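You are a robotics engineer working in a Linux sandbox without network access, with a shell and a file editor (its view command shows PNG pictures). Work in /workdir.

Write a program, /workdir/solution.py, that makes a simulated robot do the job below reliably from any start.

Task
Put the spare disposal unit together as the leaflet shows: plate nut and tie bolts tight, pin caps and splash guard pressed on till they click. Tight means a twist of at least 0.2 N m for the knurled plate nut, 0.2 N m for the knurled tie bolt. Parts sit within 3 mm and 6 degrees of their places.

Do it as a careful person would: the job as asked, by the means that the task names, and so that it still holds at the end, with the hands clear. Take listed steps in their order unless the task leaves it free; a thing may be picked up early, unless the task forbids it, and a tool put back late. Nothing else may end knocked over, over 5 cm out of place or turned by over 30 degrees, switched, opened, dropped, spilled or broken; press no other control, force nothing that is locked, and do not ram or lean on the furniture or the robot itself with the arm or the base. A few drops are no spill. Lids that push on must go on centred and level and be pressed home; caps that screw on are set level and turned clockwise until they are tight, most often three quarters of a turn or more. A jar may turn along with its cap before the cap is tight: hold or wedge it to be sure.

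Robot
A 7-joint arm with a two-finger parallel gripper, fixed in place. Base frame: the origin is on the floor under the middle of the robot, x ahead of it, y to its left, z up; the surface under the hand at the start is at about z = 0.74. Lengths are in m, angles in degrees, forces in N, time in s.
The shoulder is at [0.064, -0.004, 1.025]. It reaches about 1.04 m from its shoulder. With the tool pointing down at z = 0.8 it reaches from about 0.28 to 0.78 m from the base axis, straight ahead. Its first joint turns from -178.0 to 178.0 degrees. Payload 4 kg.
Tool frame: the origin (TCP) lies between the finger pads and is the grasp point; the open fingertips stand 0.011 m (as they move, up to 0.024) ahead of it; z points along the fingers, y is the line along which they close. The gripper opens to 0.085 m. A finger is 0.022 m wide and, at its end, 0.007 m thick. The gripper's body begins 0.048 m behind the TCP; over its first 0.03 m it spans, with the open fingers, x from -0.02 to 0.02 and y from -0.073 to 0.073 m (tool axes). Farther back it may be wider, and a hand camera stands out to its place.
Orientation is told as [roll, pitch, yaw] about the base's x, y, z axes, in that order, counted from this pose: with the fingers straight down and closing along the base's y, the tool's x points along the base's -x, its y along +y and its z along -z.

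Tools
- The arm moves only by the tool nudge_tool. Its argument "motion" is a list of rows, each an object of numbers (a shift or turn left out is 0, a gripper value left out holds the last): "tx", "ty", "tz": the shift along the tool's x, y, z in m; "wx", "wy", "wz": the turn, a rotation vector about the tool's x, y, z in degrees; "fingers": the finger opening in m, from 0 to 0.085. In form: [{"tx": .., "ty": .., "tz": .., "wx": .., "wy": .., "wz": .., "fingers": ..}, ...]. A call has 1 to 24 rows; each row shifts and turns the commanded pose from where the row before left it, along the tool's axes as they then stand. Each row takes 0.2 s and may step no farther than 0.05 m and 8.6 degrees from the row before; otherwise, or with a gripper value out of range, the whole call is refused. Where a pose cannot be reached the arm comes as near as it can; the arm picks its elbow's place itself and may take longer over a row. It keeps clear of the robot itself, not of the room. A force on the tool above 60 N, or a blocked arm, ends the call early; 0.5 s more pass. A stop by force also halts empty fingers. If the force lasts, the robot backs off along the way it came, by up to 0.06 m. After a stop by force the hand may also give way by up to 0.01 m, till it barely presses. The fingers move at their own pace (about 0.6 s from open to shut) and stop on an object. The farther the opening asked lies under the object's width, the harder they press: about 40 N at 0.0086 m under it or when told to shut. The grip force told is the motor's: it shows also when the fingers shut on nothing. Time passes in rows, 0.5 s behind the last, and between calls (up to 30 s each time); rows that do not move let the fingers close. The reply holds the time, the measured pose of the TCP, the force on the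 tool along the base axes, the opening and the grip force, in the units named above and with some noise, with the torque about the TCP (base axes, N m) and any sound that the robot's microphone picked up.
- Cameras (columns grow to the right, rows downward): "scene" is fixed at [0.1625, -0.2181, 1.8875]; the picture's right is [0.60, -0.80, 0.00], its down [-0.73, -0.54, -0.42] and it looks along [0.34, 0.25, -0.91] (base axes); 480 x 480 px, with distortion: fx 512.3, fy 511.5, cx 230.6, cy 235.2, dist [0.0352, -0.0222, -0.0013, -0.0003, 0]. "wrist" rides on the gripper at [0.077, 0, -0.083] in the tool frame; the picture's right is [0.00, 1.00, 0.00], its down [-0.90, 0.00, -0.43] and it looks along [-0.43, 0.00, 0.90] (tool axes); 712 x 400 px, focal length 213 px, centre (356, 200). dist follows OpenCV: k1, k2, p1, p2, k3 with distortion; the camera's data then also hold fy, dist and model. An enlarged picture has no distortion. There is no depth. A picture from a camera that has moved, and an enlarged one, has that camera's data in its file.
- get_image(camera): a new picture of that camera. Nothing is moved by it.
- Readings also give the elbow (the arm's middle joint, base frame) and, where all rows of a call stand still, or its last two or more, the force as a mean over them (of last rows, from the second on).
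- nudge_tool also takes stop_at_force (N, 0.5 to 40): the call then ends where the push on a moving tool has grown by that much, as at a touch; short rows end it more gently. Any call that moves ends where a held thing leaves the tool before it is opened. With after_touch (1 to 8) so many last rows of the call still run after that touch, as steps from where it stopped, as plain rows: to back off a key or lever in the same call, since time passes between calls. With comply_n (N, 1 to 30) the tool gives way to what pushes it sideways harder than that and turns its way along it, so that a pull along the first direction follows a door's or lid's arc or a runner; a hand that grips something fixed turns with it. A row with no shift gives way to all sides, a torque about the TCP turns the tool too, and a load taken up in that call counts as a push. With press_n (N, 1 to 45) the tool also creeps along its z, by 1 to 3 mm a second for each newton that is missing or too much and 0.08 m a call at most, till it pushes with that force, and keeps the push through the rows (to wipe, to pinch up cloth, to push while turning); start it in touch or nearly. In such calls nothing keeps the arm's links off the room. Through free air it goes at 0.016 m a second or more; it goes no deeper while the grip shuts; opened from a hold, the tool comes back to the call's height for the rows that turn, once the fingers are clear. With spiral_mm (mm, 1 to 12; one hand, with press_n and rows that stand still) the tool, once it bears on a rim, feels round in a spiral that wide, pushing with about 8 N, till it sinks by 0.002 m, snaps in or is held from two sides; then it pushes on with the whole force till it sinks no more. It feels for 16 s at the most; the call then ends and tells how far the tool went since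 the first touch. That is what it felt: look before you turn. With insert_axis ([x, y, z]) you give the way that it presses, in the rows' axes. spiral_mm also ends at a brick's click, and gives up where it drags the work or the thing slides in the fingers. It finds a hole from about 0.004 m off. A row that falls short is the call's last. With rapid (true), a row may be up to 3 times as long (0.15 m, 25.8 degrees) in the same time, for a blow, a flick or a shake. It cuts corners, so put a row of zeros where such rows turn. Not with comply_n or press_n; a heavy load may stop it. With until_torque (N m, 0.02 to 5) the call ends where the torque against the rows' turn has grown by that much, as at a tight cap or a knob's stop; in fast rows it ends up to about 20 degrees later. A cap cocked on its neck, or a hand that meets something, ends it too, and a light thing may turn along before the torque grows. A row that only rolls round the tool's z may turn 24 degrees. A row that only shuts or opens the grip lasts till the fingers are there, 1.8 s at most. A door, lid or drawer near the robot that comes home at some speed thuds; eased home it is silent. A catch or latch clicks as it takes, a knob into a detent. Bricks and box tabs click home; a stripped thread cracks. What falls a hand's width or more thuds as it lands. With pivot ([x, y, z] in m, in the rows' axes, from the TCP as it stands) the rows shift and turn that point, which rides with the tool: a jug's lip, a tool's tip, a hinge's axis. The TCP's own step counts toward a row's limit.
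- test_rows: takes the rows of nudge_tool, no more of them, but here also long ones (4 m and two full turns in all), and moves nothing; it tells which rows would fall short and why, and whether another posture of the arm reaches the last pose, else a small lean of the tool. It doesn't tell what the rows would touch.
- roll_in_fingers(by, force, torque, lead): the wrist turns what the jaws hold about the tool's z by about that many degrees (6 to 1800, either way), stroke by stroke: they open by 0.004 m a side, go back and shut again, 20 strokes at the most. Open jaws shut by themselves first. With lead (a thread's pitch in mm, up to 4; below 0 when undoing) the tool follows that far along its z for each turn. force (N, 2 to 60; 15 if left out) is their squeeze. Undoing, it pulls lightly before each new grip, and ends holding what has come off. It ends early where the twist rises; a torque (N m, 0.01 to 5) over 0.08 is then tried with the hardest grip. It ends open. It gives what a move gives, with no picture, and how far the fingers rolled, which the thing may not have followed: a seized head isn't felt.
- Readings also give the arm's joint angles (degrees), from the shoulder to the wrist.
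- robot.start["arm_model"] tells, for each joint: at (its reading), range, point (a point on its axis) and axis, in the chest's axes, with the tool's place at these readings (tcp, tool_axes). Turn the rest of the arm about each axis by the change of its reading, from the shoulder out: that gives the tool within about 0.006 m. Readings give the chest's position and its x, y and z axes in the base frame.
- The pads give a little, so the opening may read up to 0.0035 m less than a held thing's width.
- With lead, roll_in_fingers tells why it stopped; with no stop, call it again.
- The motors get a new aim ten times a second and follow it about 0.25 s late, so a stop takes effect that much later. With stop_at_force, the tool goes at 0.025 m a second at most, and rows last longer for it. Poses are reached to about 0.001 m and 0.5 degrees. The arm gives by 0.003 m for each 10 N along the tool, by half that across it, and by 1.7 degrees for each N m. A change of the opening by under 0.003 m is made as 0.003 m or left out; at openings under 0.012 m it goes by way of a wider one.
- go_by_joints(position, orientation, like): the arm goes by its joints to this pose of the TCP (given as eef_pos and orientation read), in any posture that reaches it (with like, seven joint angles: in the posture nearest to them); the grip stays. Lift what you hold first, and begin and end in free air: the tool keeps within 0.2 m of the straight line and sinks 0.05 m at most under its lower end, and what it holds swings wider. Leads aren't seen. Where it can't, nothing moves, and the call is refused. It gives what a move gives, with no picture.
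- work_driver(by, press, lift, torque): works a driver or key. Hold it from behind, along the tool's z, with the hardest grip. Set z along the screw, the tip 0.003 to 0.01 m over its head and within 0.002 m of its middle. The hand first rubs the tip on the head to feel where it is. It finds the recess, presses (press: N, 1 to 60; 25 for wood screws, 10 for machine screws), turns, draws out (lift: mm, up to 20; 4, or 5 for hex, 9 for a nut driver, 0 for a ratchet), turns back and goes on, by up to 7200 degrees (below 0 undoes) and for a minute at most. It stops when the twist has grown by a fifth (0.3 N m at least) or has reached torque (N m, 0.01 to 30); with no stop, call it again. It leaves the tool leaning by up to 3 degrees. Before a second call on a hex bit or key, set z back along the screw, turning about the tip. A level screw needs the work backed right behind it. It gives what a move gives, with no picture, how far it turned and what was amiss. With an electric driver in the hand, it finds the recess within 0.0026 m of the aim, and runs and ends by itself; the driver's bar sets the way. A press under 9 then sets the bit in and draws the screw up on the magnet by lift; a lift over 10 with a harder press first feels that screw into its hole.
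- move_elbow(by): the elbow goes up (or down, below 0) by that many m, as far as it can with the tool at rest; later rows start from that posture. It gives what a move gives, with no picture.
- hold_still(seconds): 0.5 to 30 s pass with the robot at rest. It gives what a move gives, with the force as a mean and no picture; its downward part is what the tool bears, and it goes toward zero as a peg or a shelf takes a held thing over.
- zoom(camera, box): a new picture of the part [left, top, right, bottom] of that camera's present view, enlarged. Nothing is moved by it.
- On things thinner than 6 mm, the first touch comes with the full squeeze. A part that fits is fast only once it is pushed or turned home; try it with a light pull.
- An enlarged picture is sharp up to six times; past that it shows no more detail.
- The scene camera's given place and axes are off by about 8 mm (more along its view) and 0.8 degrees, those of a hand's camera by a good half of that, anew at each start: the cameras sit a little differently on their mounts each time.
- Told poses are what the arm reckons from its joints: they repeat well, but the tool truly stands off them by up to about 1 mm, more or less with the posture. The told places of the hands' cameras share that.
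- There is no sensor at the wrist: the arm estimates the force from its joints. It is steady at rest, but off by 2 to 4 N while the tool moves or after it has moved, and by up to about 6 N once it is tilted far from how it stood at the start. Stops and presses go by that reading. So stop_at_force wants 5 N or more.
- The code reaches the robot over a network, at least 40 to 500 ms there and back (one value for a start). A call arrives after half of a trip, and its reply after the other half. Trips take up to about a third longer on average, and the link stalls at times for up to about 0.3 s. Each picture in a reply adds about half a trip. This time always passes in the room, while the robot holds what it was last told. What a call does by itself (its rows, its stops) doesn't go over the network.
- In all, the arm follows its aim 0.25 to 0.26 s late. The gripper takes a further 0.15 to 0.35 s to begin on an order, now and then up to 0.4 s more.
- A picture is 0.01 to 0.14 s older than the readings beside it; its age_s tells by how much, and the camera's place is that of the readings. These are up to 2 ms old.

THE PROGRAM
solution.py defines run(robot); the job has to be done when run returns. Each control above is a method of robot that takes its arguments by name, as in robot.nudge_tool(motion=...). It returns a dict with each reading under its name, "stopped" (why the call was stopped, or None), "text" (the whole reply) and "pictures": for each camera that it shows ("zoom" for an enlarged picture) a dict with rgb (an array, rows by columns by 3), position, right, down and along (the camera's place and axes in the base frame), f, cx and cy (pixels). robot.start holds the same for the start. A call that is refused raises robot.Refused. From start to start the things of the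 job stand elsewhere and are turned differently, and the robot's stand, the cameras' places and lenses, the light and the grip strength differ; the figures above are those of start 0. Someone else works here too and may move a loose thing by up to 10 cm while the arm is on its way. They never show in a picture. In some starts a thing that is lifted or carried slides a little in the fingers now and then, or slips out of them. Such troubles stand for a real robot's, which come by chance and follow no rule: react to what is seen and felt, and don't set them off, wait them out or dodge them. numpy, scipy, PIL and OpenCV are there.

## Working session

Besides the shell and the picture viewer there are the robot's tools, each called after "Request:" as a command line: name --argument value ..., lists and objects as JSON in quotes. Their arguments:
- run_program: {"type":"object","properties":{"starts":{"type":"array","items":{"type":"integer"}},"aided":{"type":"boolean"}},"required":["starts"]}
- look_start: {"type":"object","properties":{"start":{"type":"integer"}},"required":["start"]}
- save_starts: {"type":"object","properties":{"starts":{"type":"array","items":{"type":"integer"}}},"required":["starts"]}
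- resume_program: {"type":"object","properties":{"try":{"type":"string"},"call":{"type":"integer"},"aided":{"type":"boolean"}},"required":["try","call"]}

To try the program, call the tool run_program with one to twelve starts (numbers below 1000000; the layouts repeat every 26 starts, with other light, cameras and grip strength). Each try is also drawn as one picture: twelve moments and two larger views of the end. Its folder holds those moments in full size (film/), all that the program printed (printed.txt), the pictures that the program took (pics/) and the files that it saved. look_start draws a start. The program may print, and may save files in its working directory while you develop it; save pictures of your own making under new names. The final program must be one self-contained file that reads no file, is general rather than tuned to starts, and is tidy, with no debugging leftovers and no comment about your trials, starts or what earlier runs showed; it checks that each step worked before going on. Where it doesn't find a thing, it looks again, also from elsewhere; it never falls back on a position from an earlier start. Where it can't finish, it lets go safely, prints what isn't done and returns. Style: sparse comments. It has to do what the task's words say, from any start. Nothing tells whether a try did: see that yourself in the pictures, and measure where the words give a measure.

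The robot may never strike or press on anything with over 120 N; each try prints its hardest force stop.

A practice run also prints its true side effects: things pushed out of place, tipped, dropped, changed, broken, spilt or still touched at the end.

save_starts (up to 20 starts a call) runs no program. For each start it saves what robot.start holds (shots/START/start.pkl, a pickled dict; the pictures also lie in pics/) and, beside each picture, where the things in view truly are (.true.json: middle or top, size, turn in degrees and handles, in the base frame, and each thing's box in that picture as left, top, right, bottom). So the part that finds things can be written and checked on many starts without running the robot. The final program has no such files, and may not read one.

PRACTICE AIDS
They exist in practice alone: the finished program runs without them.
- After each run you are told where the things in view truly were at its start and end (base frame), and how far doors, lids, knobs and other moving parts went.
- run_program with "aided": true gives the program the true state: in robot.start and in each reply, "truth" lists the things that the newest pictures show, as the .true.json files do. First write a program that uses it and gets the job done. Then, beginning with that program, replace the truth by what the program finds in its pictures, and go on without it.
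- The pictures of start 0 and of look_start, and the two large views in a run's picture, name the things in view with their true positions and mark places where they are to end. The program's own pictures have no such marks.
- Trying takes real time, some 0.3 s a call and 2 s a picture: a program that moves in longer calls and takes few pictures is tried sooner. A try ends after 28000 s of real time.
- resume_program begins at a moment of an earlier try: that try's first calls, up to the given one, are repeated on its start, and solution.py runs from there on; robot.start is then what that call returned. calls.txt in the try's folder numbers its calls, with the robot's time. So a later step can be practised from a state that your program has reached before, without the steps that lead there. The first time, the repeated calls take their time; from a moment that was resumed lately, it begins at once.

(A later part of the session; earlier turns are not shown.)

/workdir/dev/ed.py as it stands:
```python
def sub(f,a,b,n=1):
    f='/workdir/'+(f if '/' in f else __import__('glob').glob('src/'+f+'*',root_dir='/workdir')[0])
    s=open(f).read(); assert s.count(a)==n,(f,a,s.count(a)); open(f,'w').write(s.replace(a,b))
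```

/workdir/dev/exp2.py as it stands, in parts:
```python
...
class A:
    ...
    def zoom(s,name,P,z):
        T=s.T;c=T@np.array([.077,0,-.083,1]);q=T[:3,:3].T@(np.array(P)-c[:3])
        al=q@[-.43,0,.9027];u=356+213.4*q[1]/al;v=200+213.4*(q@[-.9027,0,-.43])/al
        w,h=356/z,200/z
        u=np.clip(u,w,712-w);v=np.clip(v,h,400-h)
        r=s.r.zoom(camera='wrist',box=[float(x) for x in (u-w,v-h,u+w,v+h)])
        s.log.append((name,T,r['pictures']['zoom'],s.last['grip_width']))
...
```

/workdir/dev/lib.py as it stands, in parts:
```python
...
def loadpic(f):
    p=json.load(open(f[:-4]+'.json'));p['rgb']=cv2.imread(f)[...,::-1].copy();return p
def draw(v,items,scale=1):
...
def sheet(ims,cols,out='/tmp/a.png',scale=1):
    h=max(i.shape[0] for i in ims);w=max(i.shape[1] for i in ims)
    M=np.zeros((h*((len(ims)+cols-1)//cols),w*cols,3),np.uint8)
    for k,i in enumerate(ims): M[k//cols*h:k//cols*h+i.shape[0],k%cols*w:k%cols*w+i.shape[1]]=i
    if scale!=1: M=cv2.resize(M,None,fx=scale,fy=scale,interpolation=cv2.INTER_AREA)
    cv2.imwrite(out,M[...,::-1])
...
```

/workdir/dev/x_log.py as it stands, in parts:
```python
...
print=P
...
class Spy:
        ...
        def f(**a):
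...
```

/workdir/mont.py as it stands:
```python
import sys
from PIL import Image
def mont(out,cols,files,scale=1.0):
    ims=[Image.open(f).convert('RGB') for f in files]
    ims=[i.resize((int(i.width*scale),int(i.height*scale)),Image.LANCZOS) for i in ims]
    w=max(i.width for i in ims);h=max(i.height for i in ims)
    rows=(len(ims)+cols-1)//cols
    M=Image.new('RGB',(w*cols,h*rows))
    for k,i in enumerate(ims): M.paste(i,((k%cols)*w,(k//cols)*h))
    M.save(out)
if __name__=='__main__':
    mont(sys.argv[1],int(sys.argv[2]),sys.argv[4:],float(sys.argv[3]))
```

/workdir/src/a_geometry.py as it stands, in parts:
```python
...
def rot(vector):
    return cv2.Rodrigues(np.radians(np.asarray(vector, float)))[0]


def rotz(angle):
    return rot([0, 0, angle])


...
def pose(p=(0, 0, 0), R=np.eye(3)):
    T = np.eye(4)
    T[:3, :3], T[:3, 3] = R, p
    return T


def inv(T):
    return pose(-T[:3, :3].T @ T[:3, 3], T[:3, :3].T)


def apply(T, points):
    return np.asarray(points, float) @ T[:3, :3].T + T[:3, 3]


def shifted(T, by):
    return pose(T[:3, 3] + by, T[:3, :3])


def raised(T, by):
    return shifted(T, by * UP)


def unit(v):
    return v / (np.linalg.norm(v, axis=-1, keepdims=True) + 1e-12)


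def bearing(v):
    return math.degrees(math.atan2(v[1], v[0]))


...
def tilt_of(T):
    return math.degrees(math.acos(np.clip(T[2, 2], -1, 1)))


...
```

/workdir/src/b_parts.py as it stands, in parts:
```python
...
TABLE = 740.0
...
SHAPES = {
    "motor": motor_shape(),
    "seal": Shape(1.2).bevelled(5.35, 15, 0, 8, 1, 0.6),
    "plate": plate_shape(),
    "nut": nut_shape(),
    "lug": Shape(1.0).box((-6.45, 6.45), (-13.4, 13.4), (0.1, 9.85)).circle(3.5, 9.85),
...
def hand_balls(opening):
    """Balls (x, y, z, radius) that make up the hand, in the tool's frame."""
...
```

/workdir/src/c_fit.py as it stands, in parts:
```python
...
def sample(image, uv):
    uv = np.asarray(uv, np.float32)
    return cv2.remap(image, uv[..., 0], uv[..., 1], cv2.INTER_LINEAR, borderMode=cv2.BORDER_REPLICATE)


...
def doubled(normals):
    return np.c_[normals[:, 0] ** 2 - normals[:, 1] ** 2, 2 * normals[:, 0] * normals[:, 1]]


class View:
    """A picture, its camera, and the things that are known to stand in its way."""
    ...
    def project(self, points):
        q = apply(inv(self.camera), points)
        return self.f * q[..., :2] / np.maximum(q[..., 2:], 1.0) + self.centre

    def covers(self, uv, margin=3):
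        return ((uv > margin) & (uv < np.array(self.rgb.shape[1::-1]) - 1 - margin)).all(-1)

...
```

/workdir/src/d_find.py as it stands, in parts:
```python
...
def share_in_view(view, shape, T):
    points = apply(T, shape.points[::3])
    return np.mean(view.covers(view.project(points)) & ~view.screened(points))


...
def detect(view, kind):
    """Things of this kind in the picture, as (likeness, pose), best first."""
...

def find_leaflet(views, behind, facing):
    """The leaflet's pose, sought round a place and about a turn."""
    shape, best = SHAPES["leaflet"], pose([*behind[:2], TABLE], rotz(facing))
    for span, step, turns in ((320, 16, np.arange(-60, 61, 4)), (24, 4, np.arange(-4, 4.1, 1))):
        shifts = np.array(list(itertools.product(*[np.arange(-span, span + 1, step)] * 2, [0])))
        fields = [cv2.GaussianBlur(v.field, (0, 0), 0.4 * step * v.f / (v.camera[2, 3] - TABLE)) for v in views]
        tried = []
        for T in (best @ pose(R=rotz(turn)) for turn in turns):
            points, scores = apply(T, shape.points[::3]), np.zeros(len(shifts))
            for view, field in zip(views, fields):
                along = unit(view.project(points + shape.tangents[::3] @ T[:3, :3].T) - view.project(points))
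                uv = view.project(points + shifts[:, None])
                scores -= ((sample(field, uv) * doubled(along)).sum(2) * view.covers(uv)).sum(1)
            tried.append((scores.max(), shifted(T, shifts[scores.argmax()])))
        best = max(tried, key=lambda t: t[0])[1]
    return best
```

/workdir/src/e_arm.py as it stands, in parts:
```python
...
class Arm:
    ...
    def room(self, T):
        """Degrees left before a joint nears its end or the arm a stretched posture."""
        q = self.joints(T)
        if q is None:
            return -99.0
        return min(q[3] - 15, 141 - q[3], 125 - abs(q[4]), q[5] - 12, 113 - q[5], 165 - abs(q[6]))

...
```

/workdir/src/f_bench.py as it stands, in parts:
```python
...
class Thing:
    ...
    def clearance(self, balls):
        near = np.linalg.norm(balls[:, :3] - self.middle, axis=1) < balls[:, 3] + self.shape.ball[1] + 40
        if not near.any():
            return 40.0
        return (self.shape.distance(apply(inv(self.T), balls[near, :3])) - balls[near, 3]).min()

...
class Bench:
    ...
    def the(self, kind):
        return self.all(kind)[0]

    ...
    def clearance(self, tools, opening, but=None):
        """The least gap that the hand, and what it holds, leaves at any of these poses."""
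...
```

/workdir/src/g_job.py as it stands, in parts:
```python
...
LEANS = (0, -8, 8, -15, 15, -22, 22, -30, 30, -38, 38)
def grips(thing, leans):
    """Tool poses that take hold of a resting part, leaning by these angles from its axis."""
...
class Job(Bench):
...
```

View /workdir/runs/012_start0/film.png

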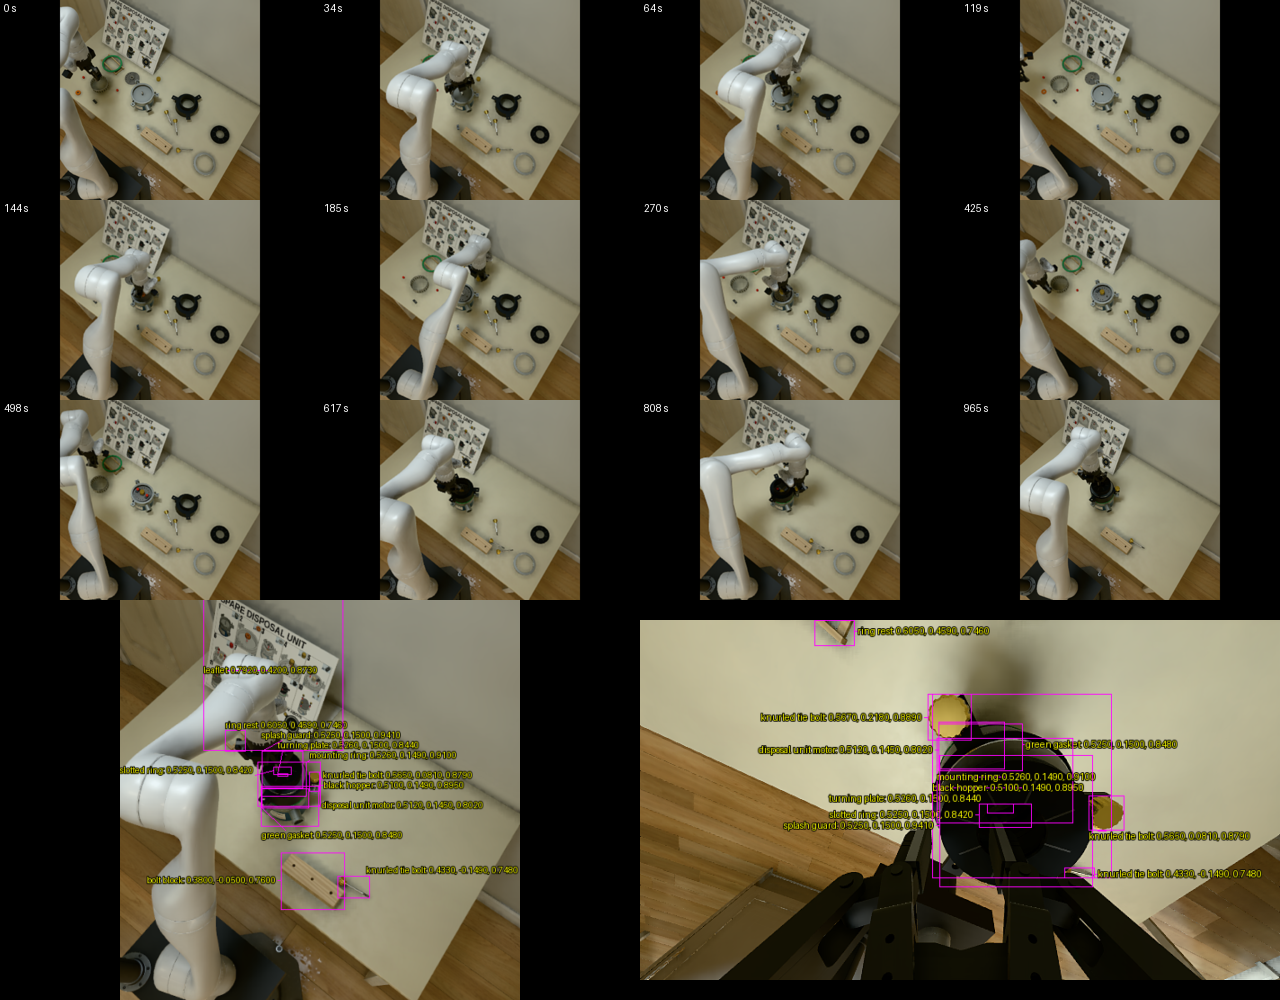

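```bash
cd /workdir/runs; grep -E '^   #(3[89]|4[0-4]|159|16[0-3]|179|180|24[2-9]|25[0-9]|26[01]|27[6-9]|28[0-9]|30[4-9]|31[0-4]|34[7-9]|35[01]) ' 012_start0/out.txt | cut -c1-260
```

```text
   #38 t=104 7 rows {'stop_at_force': 10} -> [336.4 488.4 765.3] F[1.1, 0.2, 1.6] w=40.4/0 j3=-0 j7=-31  
   #39 t=105 1 rows f=26.0  -> [336.4 488.5 765.5] F[1.3, 0.2, 1.7] w=29.3/11 j3=-0 j7=-31  
   #40 t=107 4 rows  -> [336.2 488.3 810.6] F[0.5, -0.6, 0.9] w=29.3/11 j3=-1 j7=-31  
   #41 t=108 3 rows  -> [336.4 488.9 860.6] F[-0.6, -0.3, -0.8] w=29.3/12 j3=-1 j7=-31  
   #42 t=110 go_by_joints  -> [393.8 437.1 868.3] F[2.2, -2.9, 2.4] w=25.6/0 j3=1 j7=-30 heard: thud| stopped: the held thing left the tool; the commanded pose is now the measured one STOP
   #43 t=111 1 rows f=37.6  -> [387.6 442.  868.3] F[-1.0, -0.5, 0.3] w=37.6/0 j3=1 j7=-30  
   #44 t=112 4 rows  -> [387.3 442.3 907.5] F[-0.1, -0.5, 0.2] w=37.6/0 j3=1 j7=-30  
   #159 t=456 2 rows  -> [525.3 180.7 885.6] F[-0.3, -0.6, 1.7] w=14.0/37 j3=1 j7=-93  
   #160 t=458 6 rows {'stop_at_force': 7} -> [525.5 180.4 876. ] F[-0.2, -0.8, 4.8] w=14.0/36 j3=1 j7=-93  
   #161 t=461 12 rows {'stop_at_force': 28} -> [525.7 180.2 871.9] F[-5.7, -3.1, 22.7] w=13.7/35 j3=1 j7=-93 heard: snap 
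   #162 t=463 1 rows f=22.0  -> [525.6 180.1 871.7] F[-0.2, -0.6, 1.8] w=22.4/0 j3=1 j7=-93  
   #163 t=464 4 rows  -> [525.1 180.5 890.6] F[-0.3, 0.1, 0.9] w=22.4/0 j3=1 j7=-93  
   #179 t=487 6 rows {'stop_at_force': 7} -> [524.8 118.5 875.1] F[-0.4, 0.0, 4.9] w=14.0/31 j3=2 j7=-102  
   #180 t=490 12 rows {'stop_at_force': 28} -> [525.  119.2 870.7] F[-6.4, -1.1, 20.5] w=14.0/32 j3=2 j7=-101 heard: snap 
   #242 t=585 7 rows {'stop_at_force': 10} -> [545.8   2.6 767. ] F[0.9, 0.2, 1.9] w=34.8/0 j3=2 j7=-128  
   #243 t=586 1 rows f=16.0  -> [545.8   2.6 767.1] F[1.0, 0.3, 2.0] w=24.8/31 j3=2 j7=-128  
   #244 t=588 4 rows  -> [545.4   2.6 812.1] F[0.1, -0.4, 0.5] w=24.8/32 j3=3 j7=-127  
   #245 t=589 2 rows  -> [545.8   2.1 837.1] F[-0.1, -0.3, 0.8] w=24.4/32 j3=2 j7=-128  
   #246 t=597 go_by_joints  -> [ 441.   136.7 1031.9] F[2.3, 0.7, -1.3] w=24.4/32 j3=-1 j7=-21  
   #247 t=598 2 rows  -> [ 441.   136.7 1031.7] F[2.3, 0.7, -1.4] w=24.4/32 j3=-1 j7=-21  
   #248 t=599 3 rows  -> [441.1 137.1 996.2] F[2.1, 0.2, 1.2] w=24.4/31 j3=-1 j7=-15  
   #251 t=601 2 rows  -> [441.3 137.  991.4] F[3.1, 0.8, 0.7] w=24.4/31 j3=-1 j7=-14  
   #252 t=602 24 rows {'stop_at_force': 7} -> [441.  136.5 989.1] F[3.0, 1.0, 1.7] w=24.4/32 j3=-1 j7=-13 stopped in row 5 (force) STOP
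   #253 t=604 1 rows f=33.0  -> [440.9 136.5 989. ] F[2.9, 1.1, 1.0] w=33.5/0 j3=-1 j7=-13 heard: thud 
   #254 t=605 4 rows  -> [ 441.1  136.5 1018.3] F[3.1, 0.3, 0.3] w=33.5/0 j3=-1 j7=-18  
   #256 t=607 3 rows f=35.0  -> [ 441.1  136.4 1068.7] F[1.3, 0.1, 0.3] w=33.5/0 j3=-1 j7=-28  
   #257 t=612 go_by_joints  -> [ 444.6  150.7 1069.3] F[0.4, -0.3, 0.3] w=33.5/0 j3=-3 j7=-7  
   #258 t=613 3 rows  -> [ 444.8  150.6 1029.2] F[0.3, 0.4, 1.2] w=33.5/0 j3=-0 j7=-6  
   #259 t=614 5 rows {'stop_at_force': 10} -> [ 444.7  150.6 1004.3] F[-0.7, -0.8, 2.9] w=33.5/0 j3=-1 j7=-6  
   #260 t=617 roll_in_fingers {'by': 1800, 'torque': 0.35, 'lead': 1.5} -> [ 444.7  150.6 1004.2] F[-0.7, -0.8, 2.8] w=0.0/32 j3=-1 j7=-6 fingers rolled: 0.0| strokes: 0| stopped: the jaws are shut, and hold nothing STOP
   #261 t=619 3 rows  -> [ 444.7  150.7 1034.2] F[-0.2, -0.5, 0.5] w=0.0/32 j3=-1 j7=-6  
   #276 t=650 2 rows  -> [ 555.5   72.1 1000.9] F[0.5, 0.5, 0.1] w=24.8/39 j3=-3 j7=-85  
   #277 t=656 24 rows {'stop_at_force': 7} -> [556.4  72.3 953.5] F[-1.3, 2.2, 1.3] w=24.8/40 j3=-6 j7=-73  
   #278 t=659 12 rows {'stop_at_force': 7} -> [555.5  72.7 935.4] F[-2.6, 1.7, 3.2] w=24.8/40 j3=-7 j7=-68 stopped in row 12 (force) STOP
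   #279 t=660 1 rows f=33.0  -> [555.1  70.7 935.1] F[-0.6, -0.5, 1.6] w=33.5/0 j3=-7 j7=-68  
   #280 t=662 4 rows  -> [554.7  71.3 965.2] F[0.1, -0.3, 0.1] w=33.5/0 j3=-5 j7=-76  
   #282 t=663 2 rows f=35.0  -> [555.5  72.1 990.4] F[-0.2, -0.4, 0.8] w=33.5/0 j3=-3 j7=-82  
   #283 t=669 go_by_joints  -> [565.1  81.7 990.5] F[0.3, -0.3, 1.9] w=33.5/0 j3=-2 j7=5  
   #284 t=670 2 rows  -> [564.5  81.8 965.6] F[-0.2, 0.3, 1.7] w=33.5/0 j3=-2 j7=5  
   #285 t=672 6 rows {'stop_at_force': 10} -> [564.4  81.7 940.3] F[-0.8, 1.3, 3.2] w=33.5/0 j3=-2 j7=5  
   #286 t=735 roll_in_fingers {'by': 1800, 'torque': 0.35, 'lead': 1.5} -> [564.5  81.2 938.9] F[0.6, 0.7, 2.4] w=37.6/0 j3=58 j7=-175 fingers rolled: 930.0| strokes: 6 
   #287 t=808 roll_in_fingers {'by': 1800, 'torque': 0.35, 'lead': 1.5} -> [564.   81.2 936.7] F[0.9, -0.9, 0.6] w=36.8/0 j3=58 j7=-176 fingers rolled: 900.0| strokes: 6 
   #288 t=860 roll_in_fingers {'by': 1800, 'torque': 0.35, 'lead': 1.5} -> [564.5  81.2 934.5] F[-0.3, -0.8, 1.5] w=37.6/0 j3=18 j7=-54 fingers rolled: 431.0| strokes: 5| stopped: the twist at the wrist rose to the torque asked for STOP
   #289 t=862 4 rows  -> [564.4  81.1 964.6] F[0.0, -0.8, 0.2] w=37.6/0 j3=19 j7=-54  
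   #304 t=888 2 rows  -> [554.6 230.4 990.8] F[-0.8, -1.3, 4.9] w=24.8/32 j3=0 j7=37  
   #305 t=889 24 rows {'stop_at_force': 7} -> [554.4 230.4 990.4] F[-0.5, -0.5, 4.7] w=24.8/32 j3=0 j7=37 stopped in row 4 (force) STOP
   #306 t=891 1 rows f=33.0  -> [554.4 230.4 990.5] F[-0.4, -0.4, 5.3] w=33.5/0 j3=0 j7=37  
   #307 t=892 4 rows  -> [ 554.6  230.6 1020.9] F[-1.6, -0.7, 5.1] w=33.5/0 j3=0 j7=40  
   #309 t=894 3 rows f=35.0  -> [ 554.5  230.7 1070.7] F[-1.4, -1.5, 4.0] w=33.5/0 j3=0 j7=46  
   #310 t=898 go_by_joints  -> [ 564.4  220.5 1070.4] F[-0.3, -0.1, 1.5] w=33.5/0 j3=-0 j7=6  
   #311 t=900 3 rows  -> [ 564.3  220.6 1032.1] F[0.6, 0.2, 2.8] w=33.5/0 j3=-1 j7=6  
   #312 t=902 6 rows {'stop_at_force': 10} -> [ 564.2  220.4 1007. ] F[-0.3, 0.1, 3.6] w=33.5/0 j3=-1 j7=6  
   #313 t=904 roll_in_fingers {'by': 1800, 'torque': 0.35, 'lead': 1.5} -> [ 564.1  220.5 1007.2] F[-0.3, 0.1, 3.6] w=0.0/32 j3=-1 j7=6 fingers rolled: 0.0| strokes: 0| stopped: the jaws are shut, and hold nothing STOP
   #314 t=906 4 rows  -> [ 563.6  220.3 1036.9] F[-1.3, 0.2, 1.8] w=0.0/32 j3=-1 j7=6  
   #347 t=954 2 rows  -> [506.1 179.6 970.1] F[0.7, 0.1, 0.9] w=28.9/26 j3=-2 j7=9  
   #348 t=957 8 rows {'stop_at_force': 7} -> [507.  180.1 961.6] F[1.4, -0.3, 1.1] w=28.9/25 j3=-2 j7=9 stopped in row 8 (force) STOP
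   #349 t=961 17 rows {'stop_at_force': 28} -> [507.4 180.  952.8] F[-1.8, -1.2, 21.2] w=28.3/24 j3=-2 j7=8  
   #350 t=963 1 rows f=38.6  -> [507.  179.8 952.6] F[0.5, 0.9, 2.1] w=38.4/0 j3=-2 j7=8  
   #351 t=964 4 rows  -> [506.7 179.6 970.8] F[0.1, 0.5, 0.5] w=38.4/0 j3=-2 j7=9  
```

```bash
cd /workdir/runs; grep -E 'TROUBLE|DEPTH|None|REFUSED' 012_start4/out.txt | cut -c1-200; echo; grep -v '^   #' 012_start7/out.txt | cut -c1-200 | head -30;  grep -E '^   #(3[5-9]|4[0-6]) ' 012_start7/out.txt | cut -c1-260
```

```text
DEPTH seal [ 0.36 -0.05 -0.43]
DEPTH plate [ 0.25 -0.25 -0.44]
DEPTH nut [-0.23  0.23  9.66]
DEPTH lug [-0.22  0.09  0.01]
DEPTH lug [ 0.07  0.25 -0.55]
DEPTH cap [ 0.58 -0.01 -1.65]
DEPTH cap [-0.18  0.72 -2.49]
DEPTH ring [ 0.61 -0.01 -0.43]
 plan gasket None 0.2s
 TROUBLE in attempt no grasp
 plan gasket None 0.2s
 TROUBLE in attempt no grasp
 plan gasket None 0.2s
 TROUBLE in attempt no grasp
 plan gasket None 0.2s
 TROUBLE in attempt no grasp
 TROUBLE in install gave up

 stock 8.2s motor[592 -10 799] missing ['hopper', 'block', 'guard', 'gasket', 'ring', 'mount', 'plate', 'bolt', 'nut', 'seal', 'cap', 'lug']
 calib [ 4.14 -0.37 -4.39] [-0.42  0.1   0.16] [575.44  -0.25 740.  ] tilt 0.0 yaw -89.9
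 stock 1.8s gasket[651 287 754] rack[651 287 746] missing ['hopper', 'block', 'guard', 'ring', 'mount', 'plate', 'bolt', 'nut', 'seal', 'cap', 'lug']
 stock 44.8s leaflet[430  12 870] hopper[ 764 -161  781] block[ 414 -647  756] guard[ 718 -399  744] ring[501 413 757] mount[ 495 -411  745] plate[982 257 751] bolt[ 533 -296  748] bolt[ 378 -351  747
== install seal (call 33, real 100)
== attempt seal (call 33, real 100)
== search seal (call 33, real 100)
 stock 0.0s missing ['seal']
 stock 0.0s missing ['seal']
 stock 0.1s missing ['seal']
 stock 0.2s missing ['seal']
 stock 0.0s missing ['seal']
 stock 0.8s missing ['seal']
 stock 0.5s missing ['seal']
 TROUBLE in search it was not found
 TROUBLE in attempt it was not found
== recover (call 91, real 153)
== attempt seal (call 93, real 154)
== search seal (call 93, real 154)
 stock 0.0s missing ['seal']
 stock 0.0s missing ['seal']
 stock 0.1s missing ['seal']
 stock 0.1s missing ['seal']
 stock 0.0s missing ['seal']
 stock 0.8s missing ['seal']
 stock 0.4s missing ['seal']
 TROUBLE in search it was not found
 TROUBLE in attempt it was not found
== recover (call 152, real 201)
== attempt seal (call 154, real 202)
   #35 t=102 2 rows  -> [731.6 -66.1 975.2] F[-0.6, 0.1, -0.6] w=85.2/0 j3=-2 j7=97  
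   #37 t=105 go_by_joints  -> [631.1  97.4 975.4] F[0.3, -0.5, -0.7] w=85.2/0 j3=-0 j7=103  
   #38 t=106 2 rows  -> [631.3  97.5 974.4] F[0.1, -0.7, -0.7] w=85.2/0 j3=-0 j7=103  
   #40 t=109 go_by_joints  -> [439.9  35.  974.9] F[0.8, 0.8, -0.9] w=85.2/0 j3=-2 j7=112  
   #41 t=110 2 rows  -> [440.   35.  974.9] F[0.7, 0.8, -1.0] w=85.2/0 j3=-2 j7=112  
   #43 t=113 go_by_joints  -> [ 407.5 -164.3  974.7] F[0.2, 0.6, 0.2] w=85.2/0 j3=-0 j7=112  
   #44 t=114 2 rows  -> [ 407.7 -163.9  975. ] F[0.1, 0.7, 0.2] w=85.2/0 j3=-0 j7=112  
   #46 t=116 3 rows f=85.0  -> [ 407.4 -164.1 1024.8] F[-0.5, -1.0, -3.0] w=85.2/0 j3=-0 j7=110  
```

```bash
cd /workdir; ls runs/012_start7/pics | head -30 | tr '\n' ' '; cat dev/t_find.py | head -60; python mont.py /tmp/a.png 3 0.6 runs/012_start7/pics/000_scene.png $(ls runs/012_start7/pics/*zoom.png | head -7)
```

```text
000_scene.json 000_scene.png 000_wrist.json 000_wrist.png 003_zoom.json 003_zoom.png 007_zoom.json 007_zoom.png 010_zoom.json 010_zoom.png 014_zoom.json 014_zoom.png 017_zoom.json 017_zoom.png 021_zoom.json 021_zoom.png 024_zoom.json 024_zoom.png 028_zoom.json 028_zoom.png 032_zoom.json 032_zoom.png 036_zoom.json 036_zoom.png 040_zoom.json 040_zoom.png 044_zoom.json 044_zoom.png 048_zoom.json 048_zoom.png from lib import *
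import time
NAMES={'shaft seal':'seal','turning plate':'plate','swivel lug':'lug','slotted ring':'ring','green gasket':'gasket','black hopper':'hopper','mounting ring':'mount','knurled plate nut':'nut','splash guard':'guard','red pin cap':'cap','knurled tie bolt':'bolt','disposal unit motor':'motor','bolt block':'block'}
def one(d):
    log,mid,truth=pickle.load(open(d+'/log.pkl','rb'))
    V=[View(p) for t,p in log if t=='survey'];out=[d[-10:]]
    for kind in (sys.argv[2].split(',') if len(sys.argv)>2 else LOOKS):
        t0=time.time()
        F=[f for v in V for f in detect(v,kind)]
        tr=[np.array(t['centre'])*1000 for t in truth if NAMES.get(t['name'])==kind]
        mid=lambda T:apply(T,[0,0,44]) if kind=='bolt' else T[:3,3]
        if not tr: tr=[mid(max(F,key=lambda f:f[0])[1])]
        tol=28 if kind in('motor','hopper') else 13
        g=[max([s for s,T in F if np.linalg.norm((mid(T)-c)[:2])<tol],default=0) for c in tr]
        b=max([s for s,T in F if all(np.linalg.norm((mid(T)-c)[:2])>=tol for c in tr)],default=0)
        out.append(f"{kind} {min(g):.2f}/{b:.2f}{'!!' if min(g)<1.05 or b>min(g)-.1 else ''}")
    return ' '.join(out)
if __name__=='__main__':
    from multiprocessing import Pool
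    cv2.setNumThreads(1)
    for r in Pool(2).imap(one,sorted(glob.glob('/workdir/runs/'+sys.argv[1]))): print(r,flush=True)
```

View /tmp/a.png

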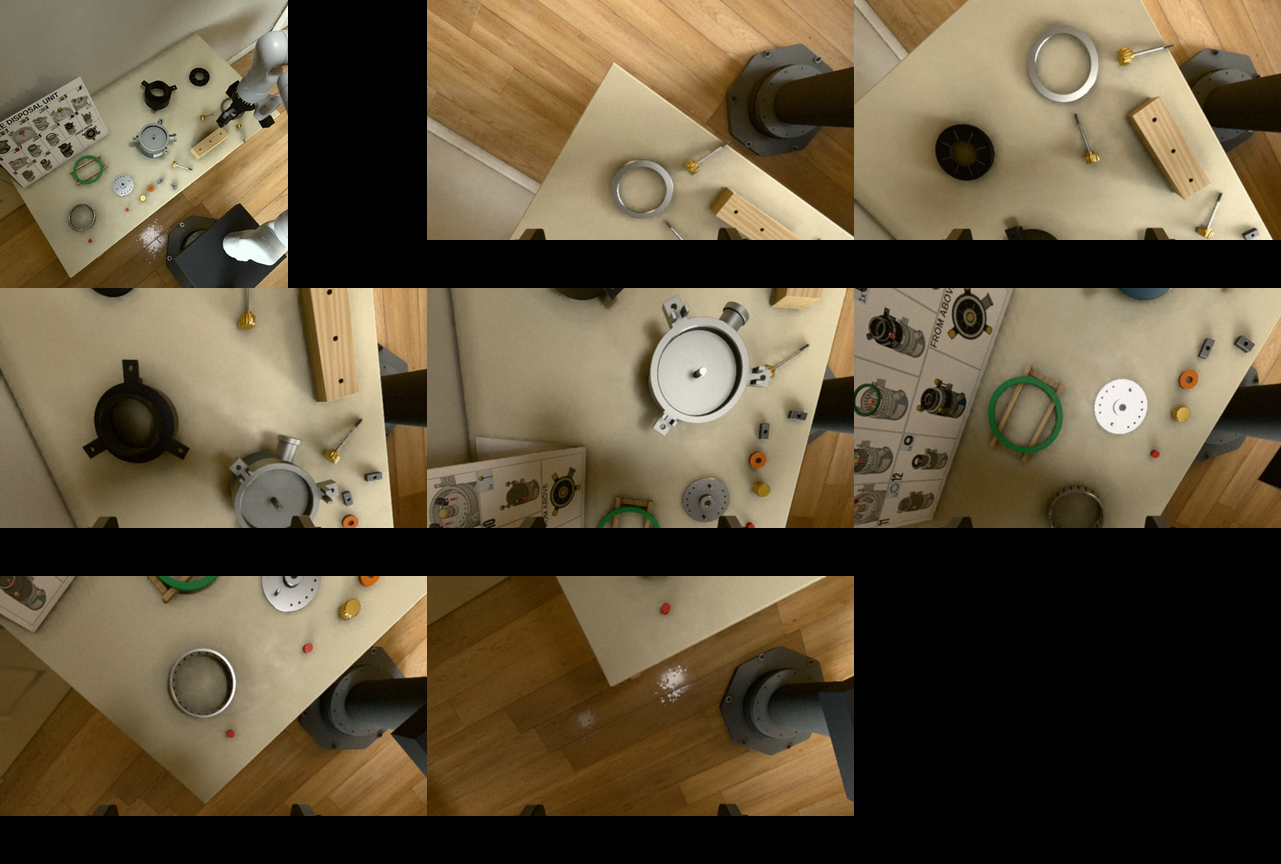

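```bash
cd /workdir/dev; cat >> lib.py <<'E'
class FakeRobot:
    class Refused(Exception): pass
    def __init__(s,run): s.start=pickle.load(open(f'/workdir/runs/{run}/start.pkl','rb'))
def loadjob(run,k=None):
    fs=sorted(glob.glob(f'/workdir/runs/{run}/state*.pkl'),key=lambda f:int(f.split('state')[-1][:-4]))
    S=pickle.load(open(fs[-1 if k is None else k],'rb'));job=Job(FakeRobot(run))
    job.arm.aim=S['aim'];job.__dict__.update(S['rest']);job.camera.correction=S['X'];job.camera.offsets=S['off']
    for t in S['things']:
        x=Thing(t['kind'],t['T']);x.__dict__.update(t,shape=x.shape);job.things.append(x)
    return job
E
cat > /tmp/t.py <<'E'
import sys;sys.path.insert(0,'/workdir/dev')
from lib import *
j=loadjob('012_start4');g=j.the('gasket');print(g.T[:3,3],j.the('leaflet').T[:3,3],bearing(j.the('leaflet').T[:,0]))
n=0
for p in grips(g,LEANS):
    r=j.arm.room(p),j.arm.room(raised(p,45))
    if r[0]>0:
        balls=hand_balls(21.2);B=np.c_[apply(p,balls[:,:3]),balls[:,3]]
        n+=1
        if n%4==0: print(p[:3,3],round(180-tilt_of(p)),np.round(r),round(j.clearance([raised(p,h) for h in (0,45)],21.2),1),{t.kind:round(float(t.clearance(B)),1) for t in j.things if t.clearance(B)<5})
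print(n)
E
python /tmp/t.py | head -50; ls /workdir/runs/007_start0 /workdir/runs/008_start2 | tr '\n' ' '; ls /workdir/shots | tr '\n' ' '
```

```text
[708.92 458.34 749.21] [788.92 394.34 740.  ] -89.62707448895877
[693.86 514.74 777.01] 38 [31. 30.] -0.8 {'gasket': 4.8, 'rack': -0.8}
[687.73 511.05 777.76] 22 [18. 15.] -0.8 {'rack': -0.8}
[667.68 499.66 777.01] 38 [1. 5.] -0.8 {'gasket': 4.8, 'rack': -0.8}
[667.68 499.66 777.01] 38 [1. 5.] -0.8 {'gasket': 4.8, 'rack': -0.8}
[658.34 483.53 777.43] 15 [11. 11.] -0.8 {'gasket': 5.0, 'rack': -0.8}
[658.34 483.53 777.43] 15 [23. 20.] -0.8 {'gasket': 5.0, 'rack': -0.8}
[654.01 471.33 776.71] 8 [ 3. -3.] -0.8 {'gasket': 4.5, 'rack': -0.8}
[650.55 458.39 777.01] 38 [22. 25.] -0.8 {'gasket': 4.8, 'rack': -0.8}
[651.64 462.47 777.64] 30 [27. 31.] -0.8 {'rack': -0.8}
[652.52 451.52 777.76] 22 [29. 28.] -0.8 {'rack': -0.8}
[652.52 454.87 777.43] 15 [19. 17.] -0.8 {'gasket': 5.0, 'rack': -0.8}
[654.87 442.14 776.71] 8 [ 0. -7.] -0.8 {'gasket': 4.5, 'rack': -0.8}
[658.34 429.2  777.01] 38 [25. 24.] -0.8 {'gasket': 4.8, 'rack': -0.8}
[657.25 433.27 777.64] 30 [22. 21.] -0.8 {'rack': -0.8}
[664.22 423.29 777.76] 22 [ 2. -3.] -0.8 {'rack': -0.8}
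[674.81 412.91 777.76] 22 [22. 20.] -0.8 {'rack': -0.8}
[677.71 411.24 777.43] 15 [14. 11.] -0.8 {'gasket': 5.0, 'rack': -0.8}
[692.72 404.3  776.71] 8 [ 5. -1.] -0.8 {'gasket': 4.5, 'rack': -0.8}
[679.78 407.76 777.01] 38 [33. 36.] -0.8 {'gasket': 4.8, 'rack': -0.8}
[683.85 406.67 777.64] 30 [36. 40.] -0.8 {'rack': -0.8}
[702.1  401.94 777.76] 22 [35. 35.] -0.8 {'rack': -0.8}
[705.45 401.94 777.43] 15 [23. 21.] -0.8 {'gasket': 5.0, 'rack': -0.8}
[720.16 402.96 777.43] 15 [22. 19.] -0.8 {'gasket': 5.0, 'rack': -0.8}
[720.16 402.96 777.43] 15 [5. 5.] -0.8 {'gasket': 5.0, 'rack': -0.8}
[734.11 407.76 777.43] 15 [16. 13.] -0.8 {'gasket': 5.0, 'rack': -0.8}
[743.98 413.64 777.76] 22 [27. 25.] -0.8 {'rack': -0.8}
[743.98 413.64 777.76] 22 [5. 5.] -0.8 {'rack': -0.8}
[752.34 420.75 777.64] 30 [31. 30.] -0.8 {'rack': -0.8}
[750.24 417.1  777.01] 38 [20. 23.] -0.8 {'gasket': 4.8, 'rack': -0.8}
[759.5  429.2  777.01] 38 [24. 23.] -0.8 {'gasket': 4.8, 'rack': -0.8}
120
/workdir/runs/007_start0: calls.txt film film.png log.pkl out.txt pics printed.txt solution.py  /workdir/runs/008_start2: calls.txt film film.png log.pkl out.txt pics printed.txt solution.py 0 1 10 11 12 13 14 15 16 17 18 19 2 3 4 5 6 7 8 9 
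```

```bash
cd /workdir/runs/012_start0; python ../../mont.py /tmp/a.png 3 0.66 f164_cap.jpg f157_cap.jpg f219_gasket.jpg f249_bolt.jpg f250_hopper.jpg f303_hopper.jpg f281_bolt.jpg f290_bolt.jpg f328_hopper.jpg f333_mount.jpg f345_guard.jpg f352_guard.jpg
```

```text
(no output)
```

View /tmp/a.png

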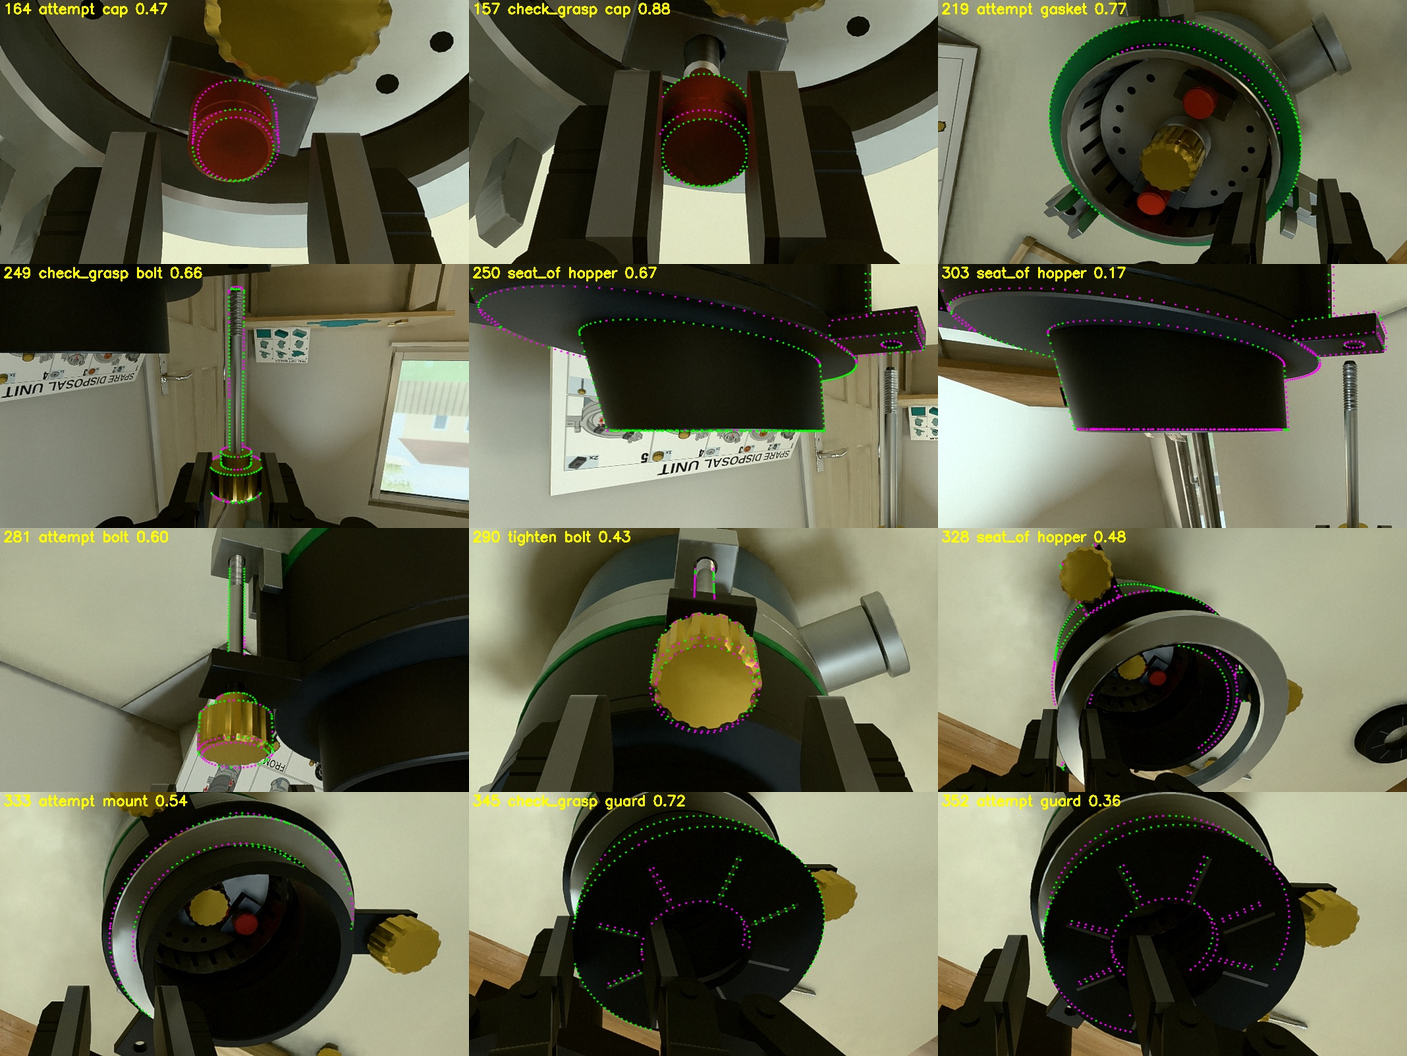

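```bash
cd /workdir/dev; cat > t_leaf.py <<'E'
from lib import *
import time
def data(d):
    pics=sorted(glob.glob(d+'/pics/*zoom.png'))
    if os.path.exists(d+'/start.pkl'):
        V=[View(loadpic(f)) for f in pics[:7]]
    else:
        L=pickle.load(open(d+'/log.pkl','rb'));log=L[0]
        try: V=[View(p) for t,p in log if t=='survey']
        except Exception: V=[]
        V=V or [View(loadpic(f)) for f in pics[:7]]
    return V,View(loadpic(d+'/pics/000_scene.png'))
def one(d):
    V,S=data(d)
    best=lambda k:max((f for v in V for f in detect(v,k)),key=lambda f:f[0])[1]
    M,G=best('motor'),best('gasket');t=time.time()
    T=find_leaflet(V+[S],G[:3,3],bearing(M[:3,3])-90)
    return f"{d[-12:]} motor {M[:2,3].round()} leaf-motor {(T[:2,3]-M[:2,3]).round()} yaw {bearing(T[:,0]):.0f} {time.time()-t:.1f}s"
if __name__=='__main__':
    from multiprocessing import Pool
    cv2.setNumThreads(1)
    for r in Pool(2).imap(one,[d for a in sys.argv[1:] for d in sorted(glob.glob('/workdir/runs/'+a))]): print(r,flush=True)
E
python - <<'E'
from ed import sub
s=open('../src/d_find.py').read()
i=s.index('def find_leaflet')
s=s[:i]+'''def find_leaflet(views, near, facing):
    """The leaflet's pose, by its rules and its print, sought round a place and about a turn."""
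    shape, best = SHAPES["leaflet"], pose([*near[:2], TABLE], rotz(facing))
    face = np.array([(x, 0, z) for x in range(-180, 181, 60) for z in range(40, 281, 60)]) @ rot([30, 0, 0])
    for span, step, turns in ((320, 16, np.arange(-60, 61, 4)), (24, 4, np.arange(-4, 4.1, 1))):
        shifts = np.array(list(itertools.product(*[np.arange(-span, span + 1, step)] * 2, [0])))
        poses = [best @ pose(R=rotz(turn)) for turn in turns]
        scores = np.zeros((len(poses), len(shifts)))
        for view in views:
            scale = view.f / (view.camera[2, 3] - TABLE)
            field = cv2.GaussianBlur(view.field, (0, 0), 0.4 * step * scale)
            busy = cv2.GaussianBlur(np.linalg.norm(view.field, axis=2), (0, 0), 20 * scale).clip(0, 0.25) - 0.15
            for T, score in zip(poses, scores):
                points = apply(T, shape.points[::3])
                along = unit(view.project(points + shape.tangents[::3] @ T[:3, :3].T) - view.project(points))
                uv = view.project(points + shifts[:, None])
                score -= ((sample(field, uv) * doubled(along)).sum(2) * view.covers(uv)).mean(1)
                uv = view.project(apply(T, face) + shifts[:, None])
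                score += (sample(busy, uv) * view.covers(uv)).mean(1)
        turn, shift = np.unravel_index(scores.argmax(), scores.shape)
        best = shifted(poses[turn], shifts[shift])
    return best


'''
open('../src/d_find.py','w').write(s)
E
python t_leaf.py '012*' '007*' '008*'
```

```text
s/012_start0 motor [525. 151.] leaf-motor [175. 275.] yaw -91 4.8s
s/012_start4 motor [629. 152.] leaf-motor [162. 240.] yaw -89 4.7s
s/012_start7 motor [581.  -1.] leaf-motor [-224.   -3.] yaw -89 5.0s
s/007_start0 motor [525. 151.] leaf-motor [176. 275.] yaw -91 4.7s
s/007_start1 motor [528.   2.] leaf-motor [-225.  -19.] yaw -90 4.7s
/007_start12 motor [577. 104.] leaf-motor [-229.  -78.] yaw -90 4.8s
/007_start14 motor [401. 407.] leaf-motor [-83. 318.] yaw -45 4.9s
/007_start18 motor [339. 555.] leaf-motor [-409.  -64.] yaw -45 4.4s
/007_start19 motor [428. 347.] leaf-motor [-234.  -15.] yaw -91 4.7s
s/007_start2 motor [675. 151.] leaf-motor [140. 306.] yaw -91 4.6s
s/007_start3 motor [626.  -1.] leaf-motor [188. 303.] yaw -91 4.6s
s/007_start5 motor [ 514. -369.] leaf-motor [311.  69.] yaw -136 4.5s
s/007_start8 motor [573. 103.] leaf-motor [-221.  -43.] yaw -71 5.0s
s/008_start0 motor [525. 151.] leaf-motor [176. 275.] yaw -91 4.7s
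/008_start19 motor [428. 347.] leaf-motor [-234.  -27.] yaw -91 4.9s
s/008_start2 motor [675. 151.] leaf-motor [140. 306.] yaw -91 4.8s
s/008_start4 motor [629. 153.] leaf-motor [158. 240.] yaw -89 4.8s
s/008_start7 motor [581.  -1.] leaf-motor [-228.  -11.] yaw -90 4.6s
s/008_start9 motor [628.  50.] leaf-motor [180. 275.] yaw -90 4.7s
```

```bash
cd /workdir/dev; cat > /tmp/t.py <<'E'
import sys;sys.path.insert(0,'/workdir/dev')
from t_leaf import *
ims=[]
for d in ('012_start7','007_start14','007_start18'):
    V,S=data('/workdir/runs/'+d)
    for v in (V[3],V[4],S):
        sc=v.f/(v.camera[2,3]-TABLE)
        b=cv2.GaussianBlur(np.linalg.norm(v.field,axis=2),(0,0),20*sc)
        print(np.percentile(b,[5,25,50,75,95]),end=' ')
        ims.append(np.hstack([v.rgb,np.dstack([(b*500).clip(0,255).astype(np.uint8)]*3)])[:400])
    print()
sheet(ims,3,scale=.36)
E
python /tmp/t.py; python - <<'E'
import json,glob
for s in range(20):
    T={t['name']:t for f in glob.glob(f'/workdir/shots/{s}/pics/*scene.true.json') for t in (lambda j:j if isinstance(j,list) else j.get('things',j))(json.load(open(f)))}
    print(s,[(k[:5],v.get('centre'),v.get('turn_deg',v.get('yaw'))) for k,v in T.items() if 'leaf' in k or 'motor' in k])
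E
```

```text
[0.08 0.19 0.31 0.43 0.57] [0.09 0.22 0.35 0.46 0.62] [0.06 0.18 0.38 0.55 0.74] 
[0.04 0.15 0.29 0.39 0.53] [0.03 0.07 0.23 0.39 0.55] [0.02 0.14 0.34 0.5  0.71] 
[0.02 0.16 0.28 0.37 0.54] [0.01 0.03 0.24 0.35 0.52] [0.11 0.27 0.46 0.58 0.7 ] 
0 [('dispo', [0.511, 0.145, 0.802], -90.0)]
1 []
2 []
3 []
4 []
5 [('dispo', [0.499, -0.365, 0.802], -135.0)]
6 []
7 []
8 [('dispo', [0.561, 0.095, 0.802], -90.0)]
9 []
10 [('dispo', [0.561, 0.045, 0.802], -90.0)]
11 []
12 [('dispo', [0.561, 0.095, 0.802], -90.0)]
13 [('dispo', [0.561, 0.045, 0.802], -90.0)]
14 []
15 [('dispo', [0.561, 0.045, 0.802], -90.0)]
16 []
17 [('dispo', [0.562, -0.005, 0.802], -90.0)]
18 []
19 [('dispo', [0.411, 0.345, 0.802], -90.0)]
```

View /tmp/a.png

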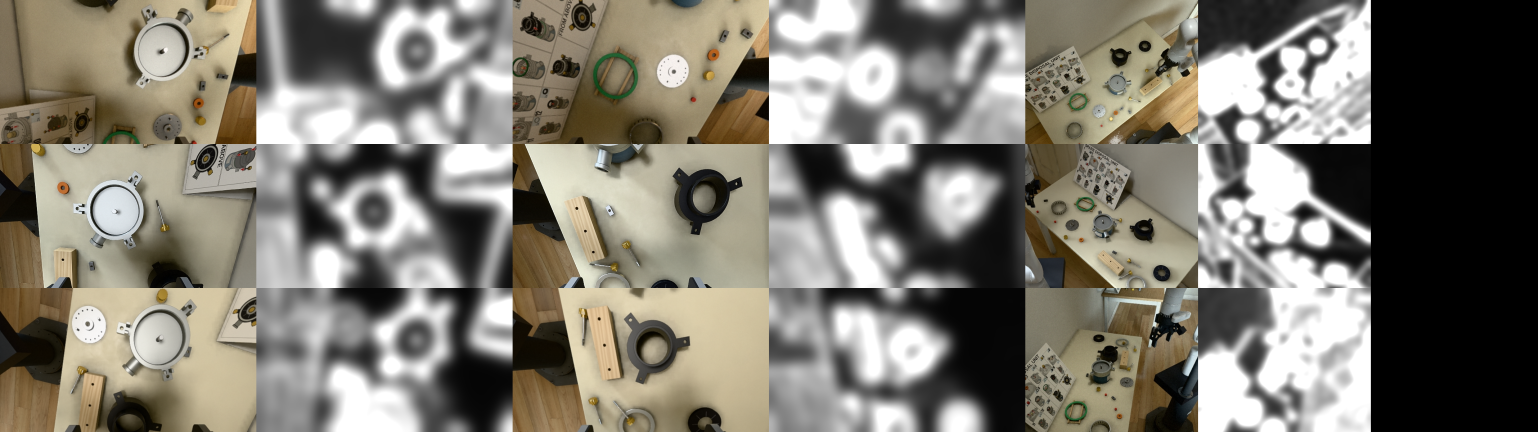

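```bash
cd /workdir/dev; python - <<'E'
from ed import sub
s=open('../src/d_find.py').read()
i=s.index('def find_leaflet')
s=s[:i]+'''def find_leaflet(views, work):
    """The leaflet's pose; it stands behind these points of the work and faces the robot."""
    shape = SHAPES["leaflet"]
    best = pose([*work.mean(0)[:2], TABLE], rotz(bearing(work.mean(0)) - 90))
    for span, step, turns in ((400, 12, np.arange(-75, 76, 3)), (24, 4, np.arange(-3, 3.1, 1))):
        shifts = np.array(list(itertools.product(*[np.arange(-span, span + 1, step)] * 2, [0])))
        fields = [cv2.GaussianBlur(v.field, (0, 0), 0.4 * step * v.f / (v.camera[2, 3] - TABLE)) for v in views]
        tried = [(-math.inf, best)]
        for T in (best @ pose(R=rotz(turn)) for turn in turns):
            free = shifts[shifts @ T[:3, 1] > apply(inv(T), work)[:, 1].max()]
            if not len(free):
                continue
            points, scores = apply(T, shape.points[::3]), np.zeros(len(free))
            for view, field in zip(views, fields):
                along = unit(view.project(points + shape.tangents[::3] @ T[:3, :3].T) - view.project(points))
                uv = view.project(points + free[:, None])
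                scores -= ((sample(field, uv) * doubled(along)).sum(2) * view.covers(uv)).sum(1)
            tried.append((scores.max(), shifted(T, free[scores.argmax()])))
        best = max(tried, key=lambda t: t[0])[1]
    return best


'''
open('../src/d_find.py','w').write(s)
sub('dev/t_leaf.py',"T=find_leaflet(V+[S],G[:3,3],bearing(M[:3,3])-90)","T=find_leaflet(V+[S],np.vstack([apply(M,SHAPES['motor'].points[::9]),apply(G,SHAPES['gasket'].points[::3])]));v=max(V,key=lambda v:share_in_view(v,SHAPES['leaflet'],T));cv2.imwrite('/tmp/L'+d[-11:].replace('/','')+'.png',np.hstack([draw(v,[(SHAPES['leaflet'],T)]),cv2.resize(draw(S,[(SHAPES['leaflet'],T)]),(400,400))])[...,::-1])")
E
rm -f /tmp/L*.png; python t_leaf.py '012*' '007*' '008*t9'; python ../mont.py /tmp/a.png 2 0.65 /tmp/L*start{4,2,3,7,5,8}.png
```

```text
s/012_start0 motor [525. 151.] leaf-motor [172. 273.] yaw -91 4.5s
s/012_start4 motor [629. 152.] leaf-motor [162. 242.] yaw -90 4.2s
s/012_start7 motor [581.  -1.] leaf-motor [178. 338.] yaw -91 4.3s
s/007_start0 motor [525. 151.] leaf-motor [173. 273.] yaw -91 4.3s
s/007_start1 motor [528.   2.] leaf-motor [175. 297.] yaw -90 4.1s
/007_start12 motor [577. 104.] leaf-motor [170. 258.] yaw -90 4.5s
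/007_start14 motor [401. 407.] leaf-motor [-81. 320.] yaw -44 4.7s
/007_start18 motor [339. 555.] leaf-motor [-73. 297.] yaw -49 4.3s
/007_start19 motor [428. 347.] leaf-motor [190. 281.] yaw -89 4.6s
s/007_start2 motor [675. 151.] leaf-motor [147. 303.] yaw -89 4.1s
s/007_start3 motor [626.  -1.] leaf-motor [173. 306.] yaw -90 3.9s
s/007_start5 motor [ 514. -369.] leaf-motor [311.  67.] yaw -135 4.2s
s/007_start8 motor [573. 103.] leaf-motor [175. 265.] yaw -90 4.3s
s/008_start9 motor [628.  50.] leaf-motor [180. 276.] yaw -90 4.3s
```

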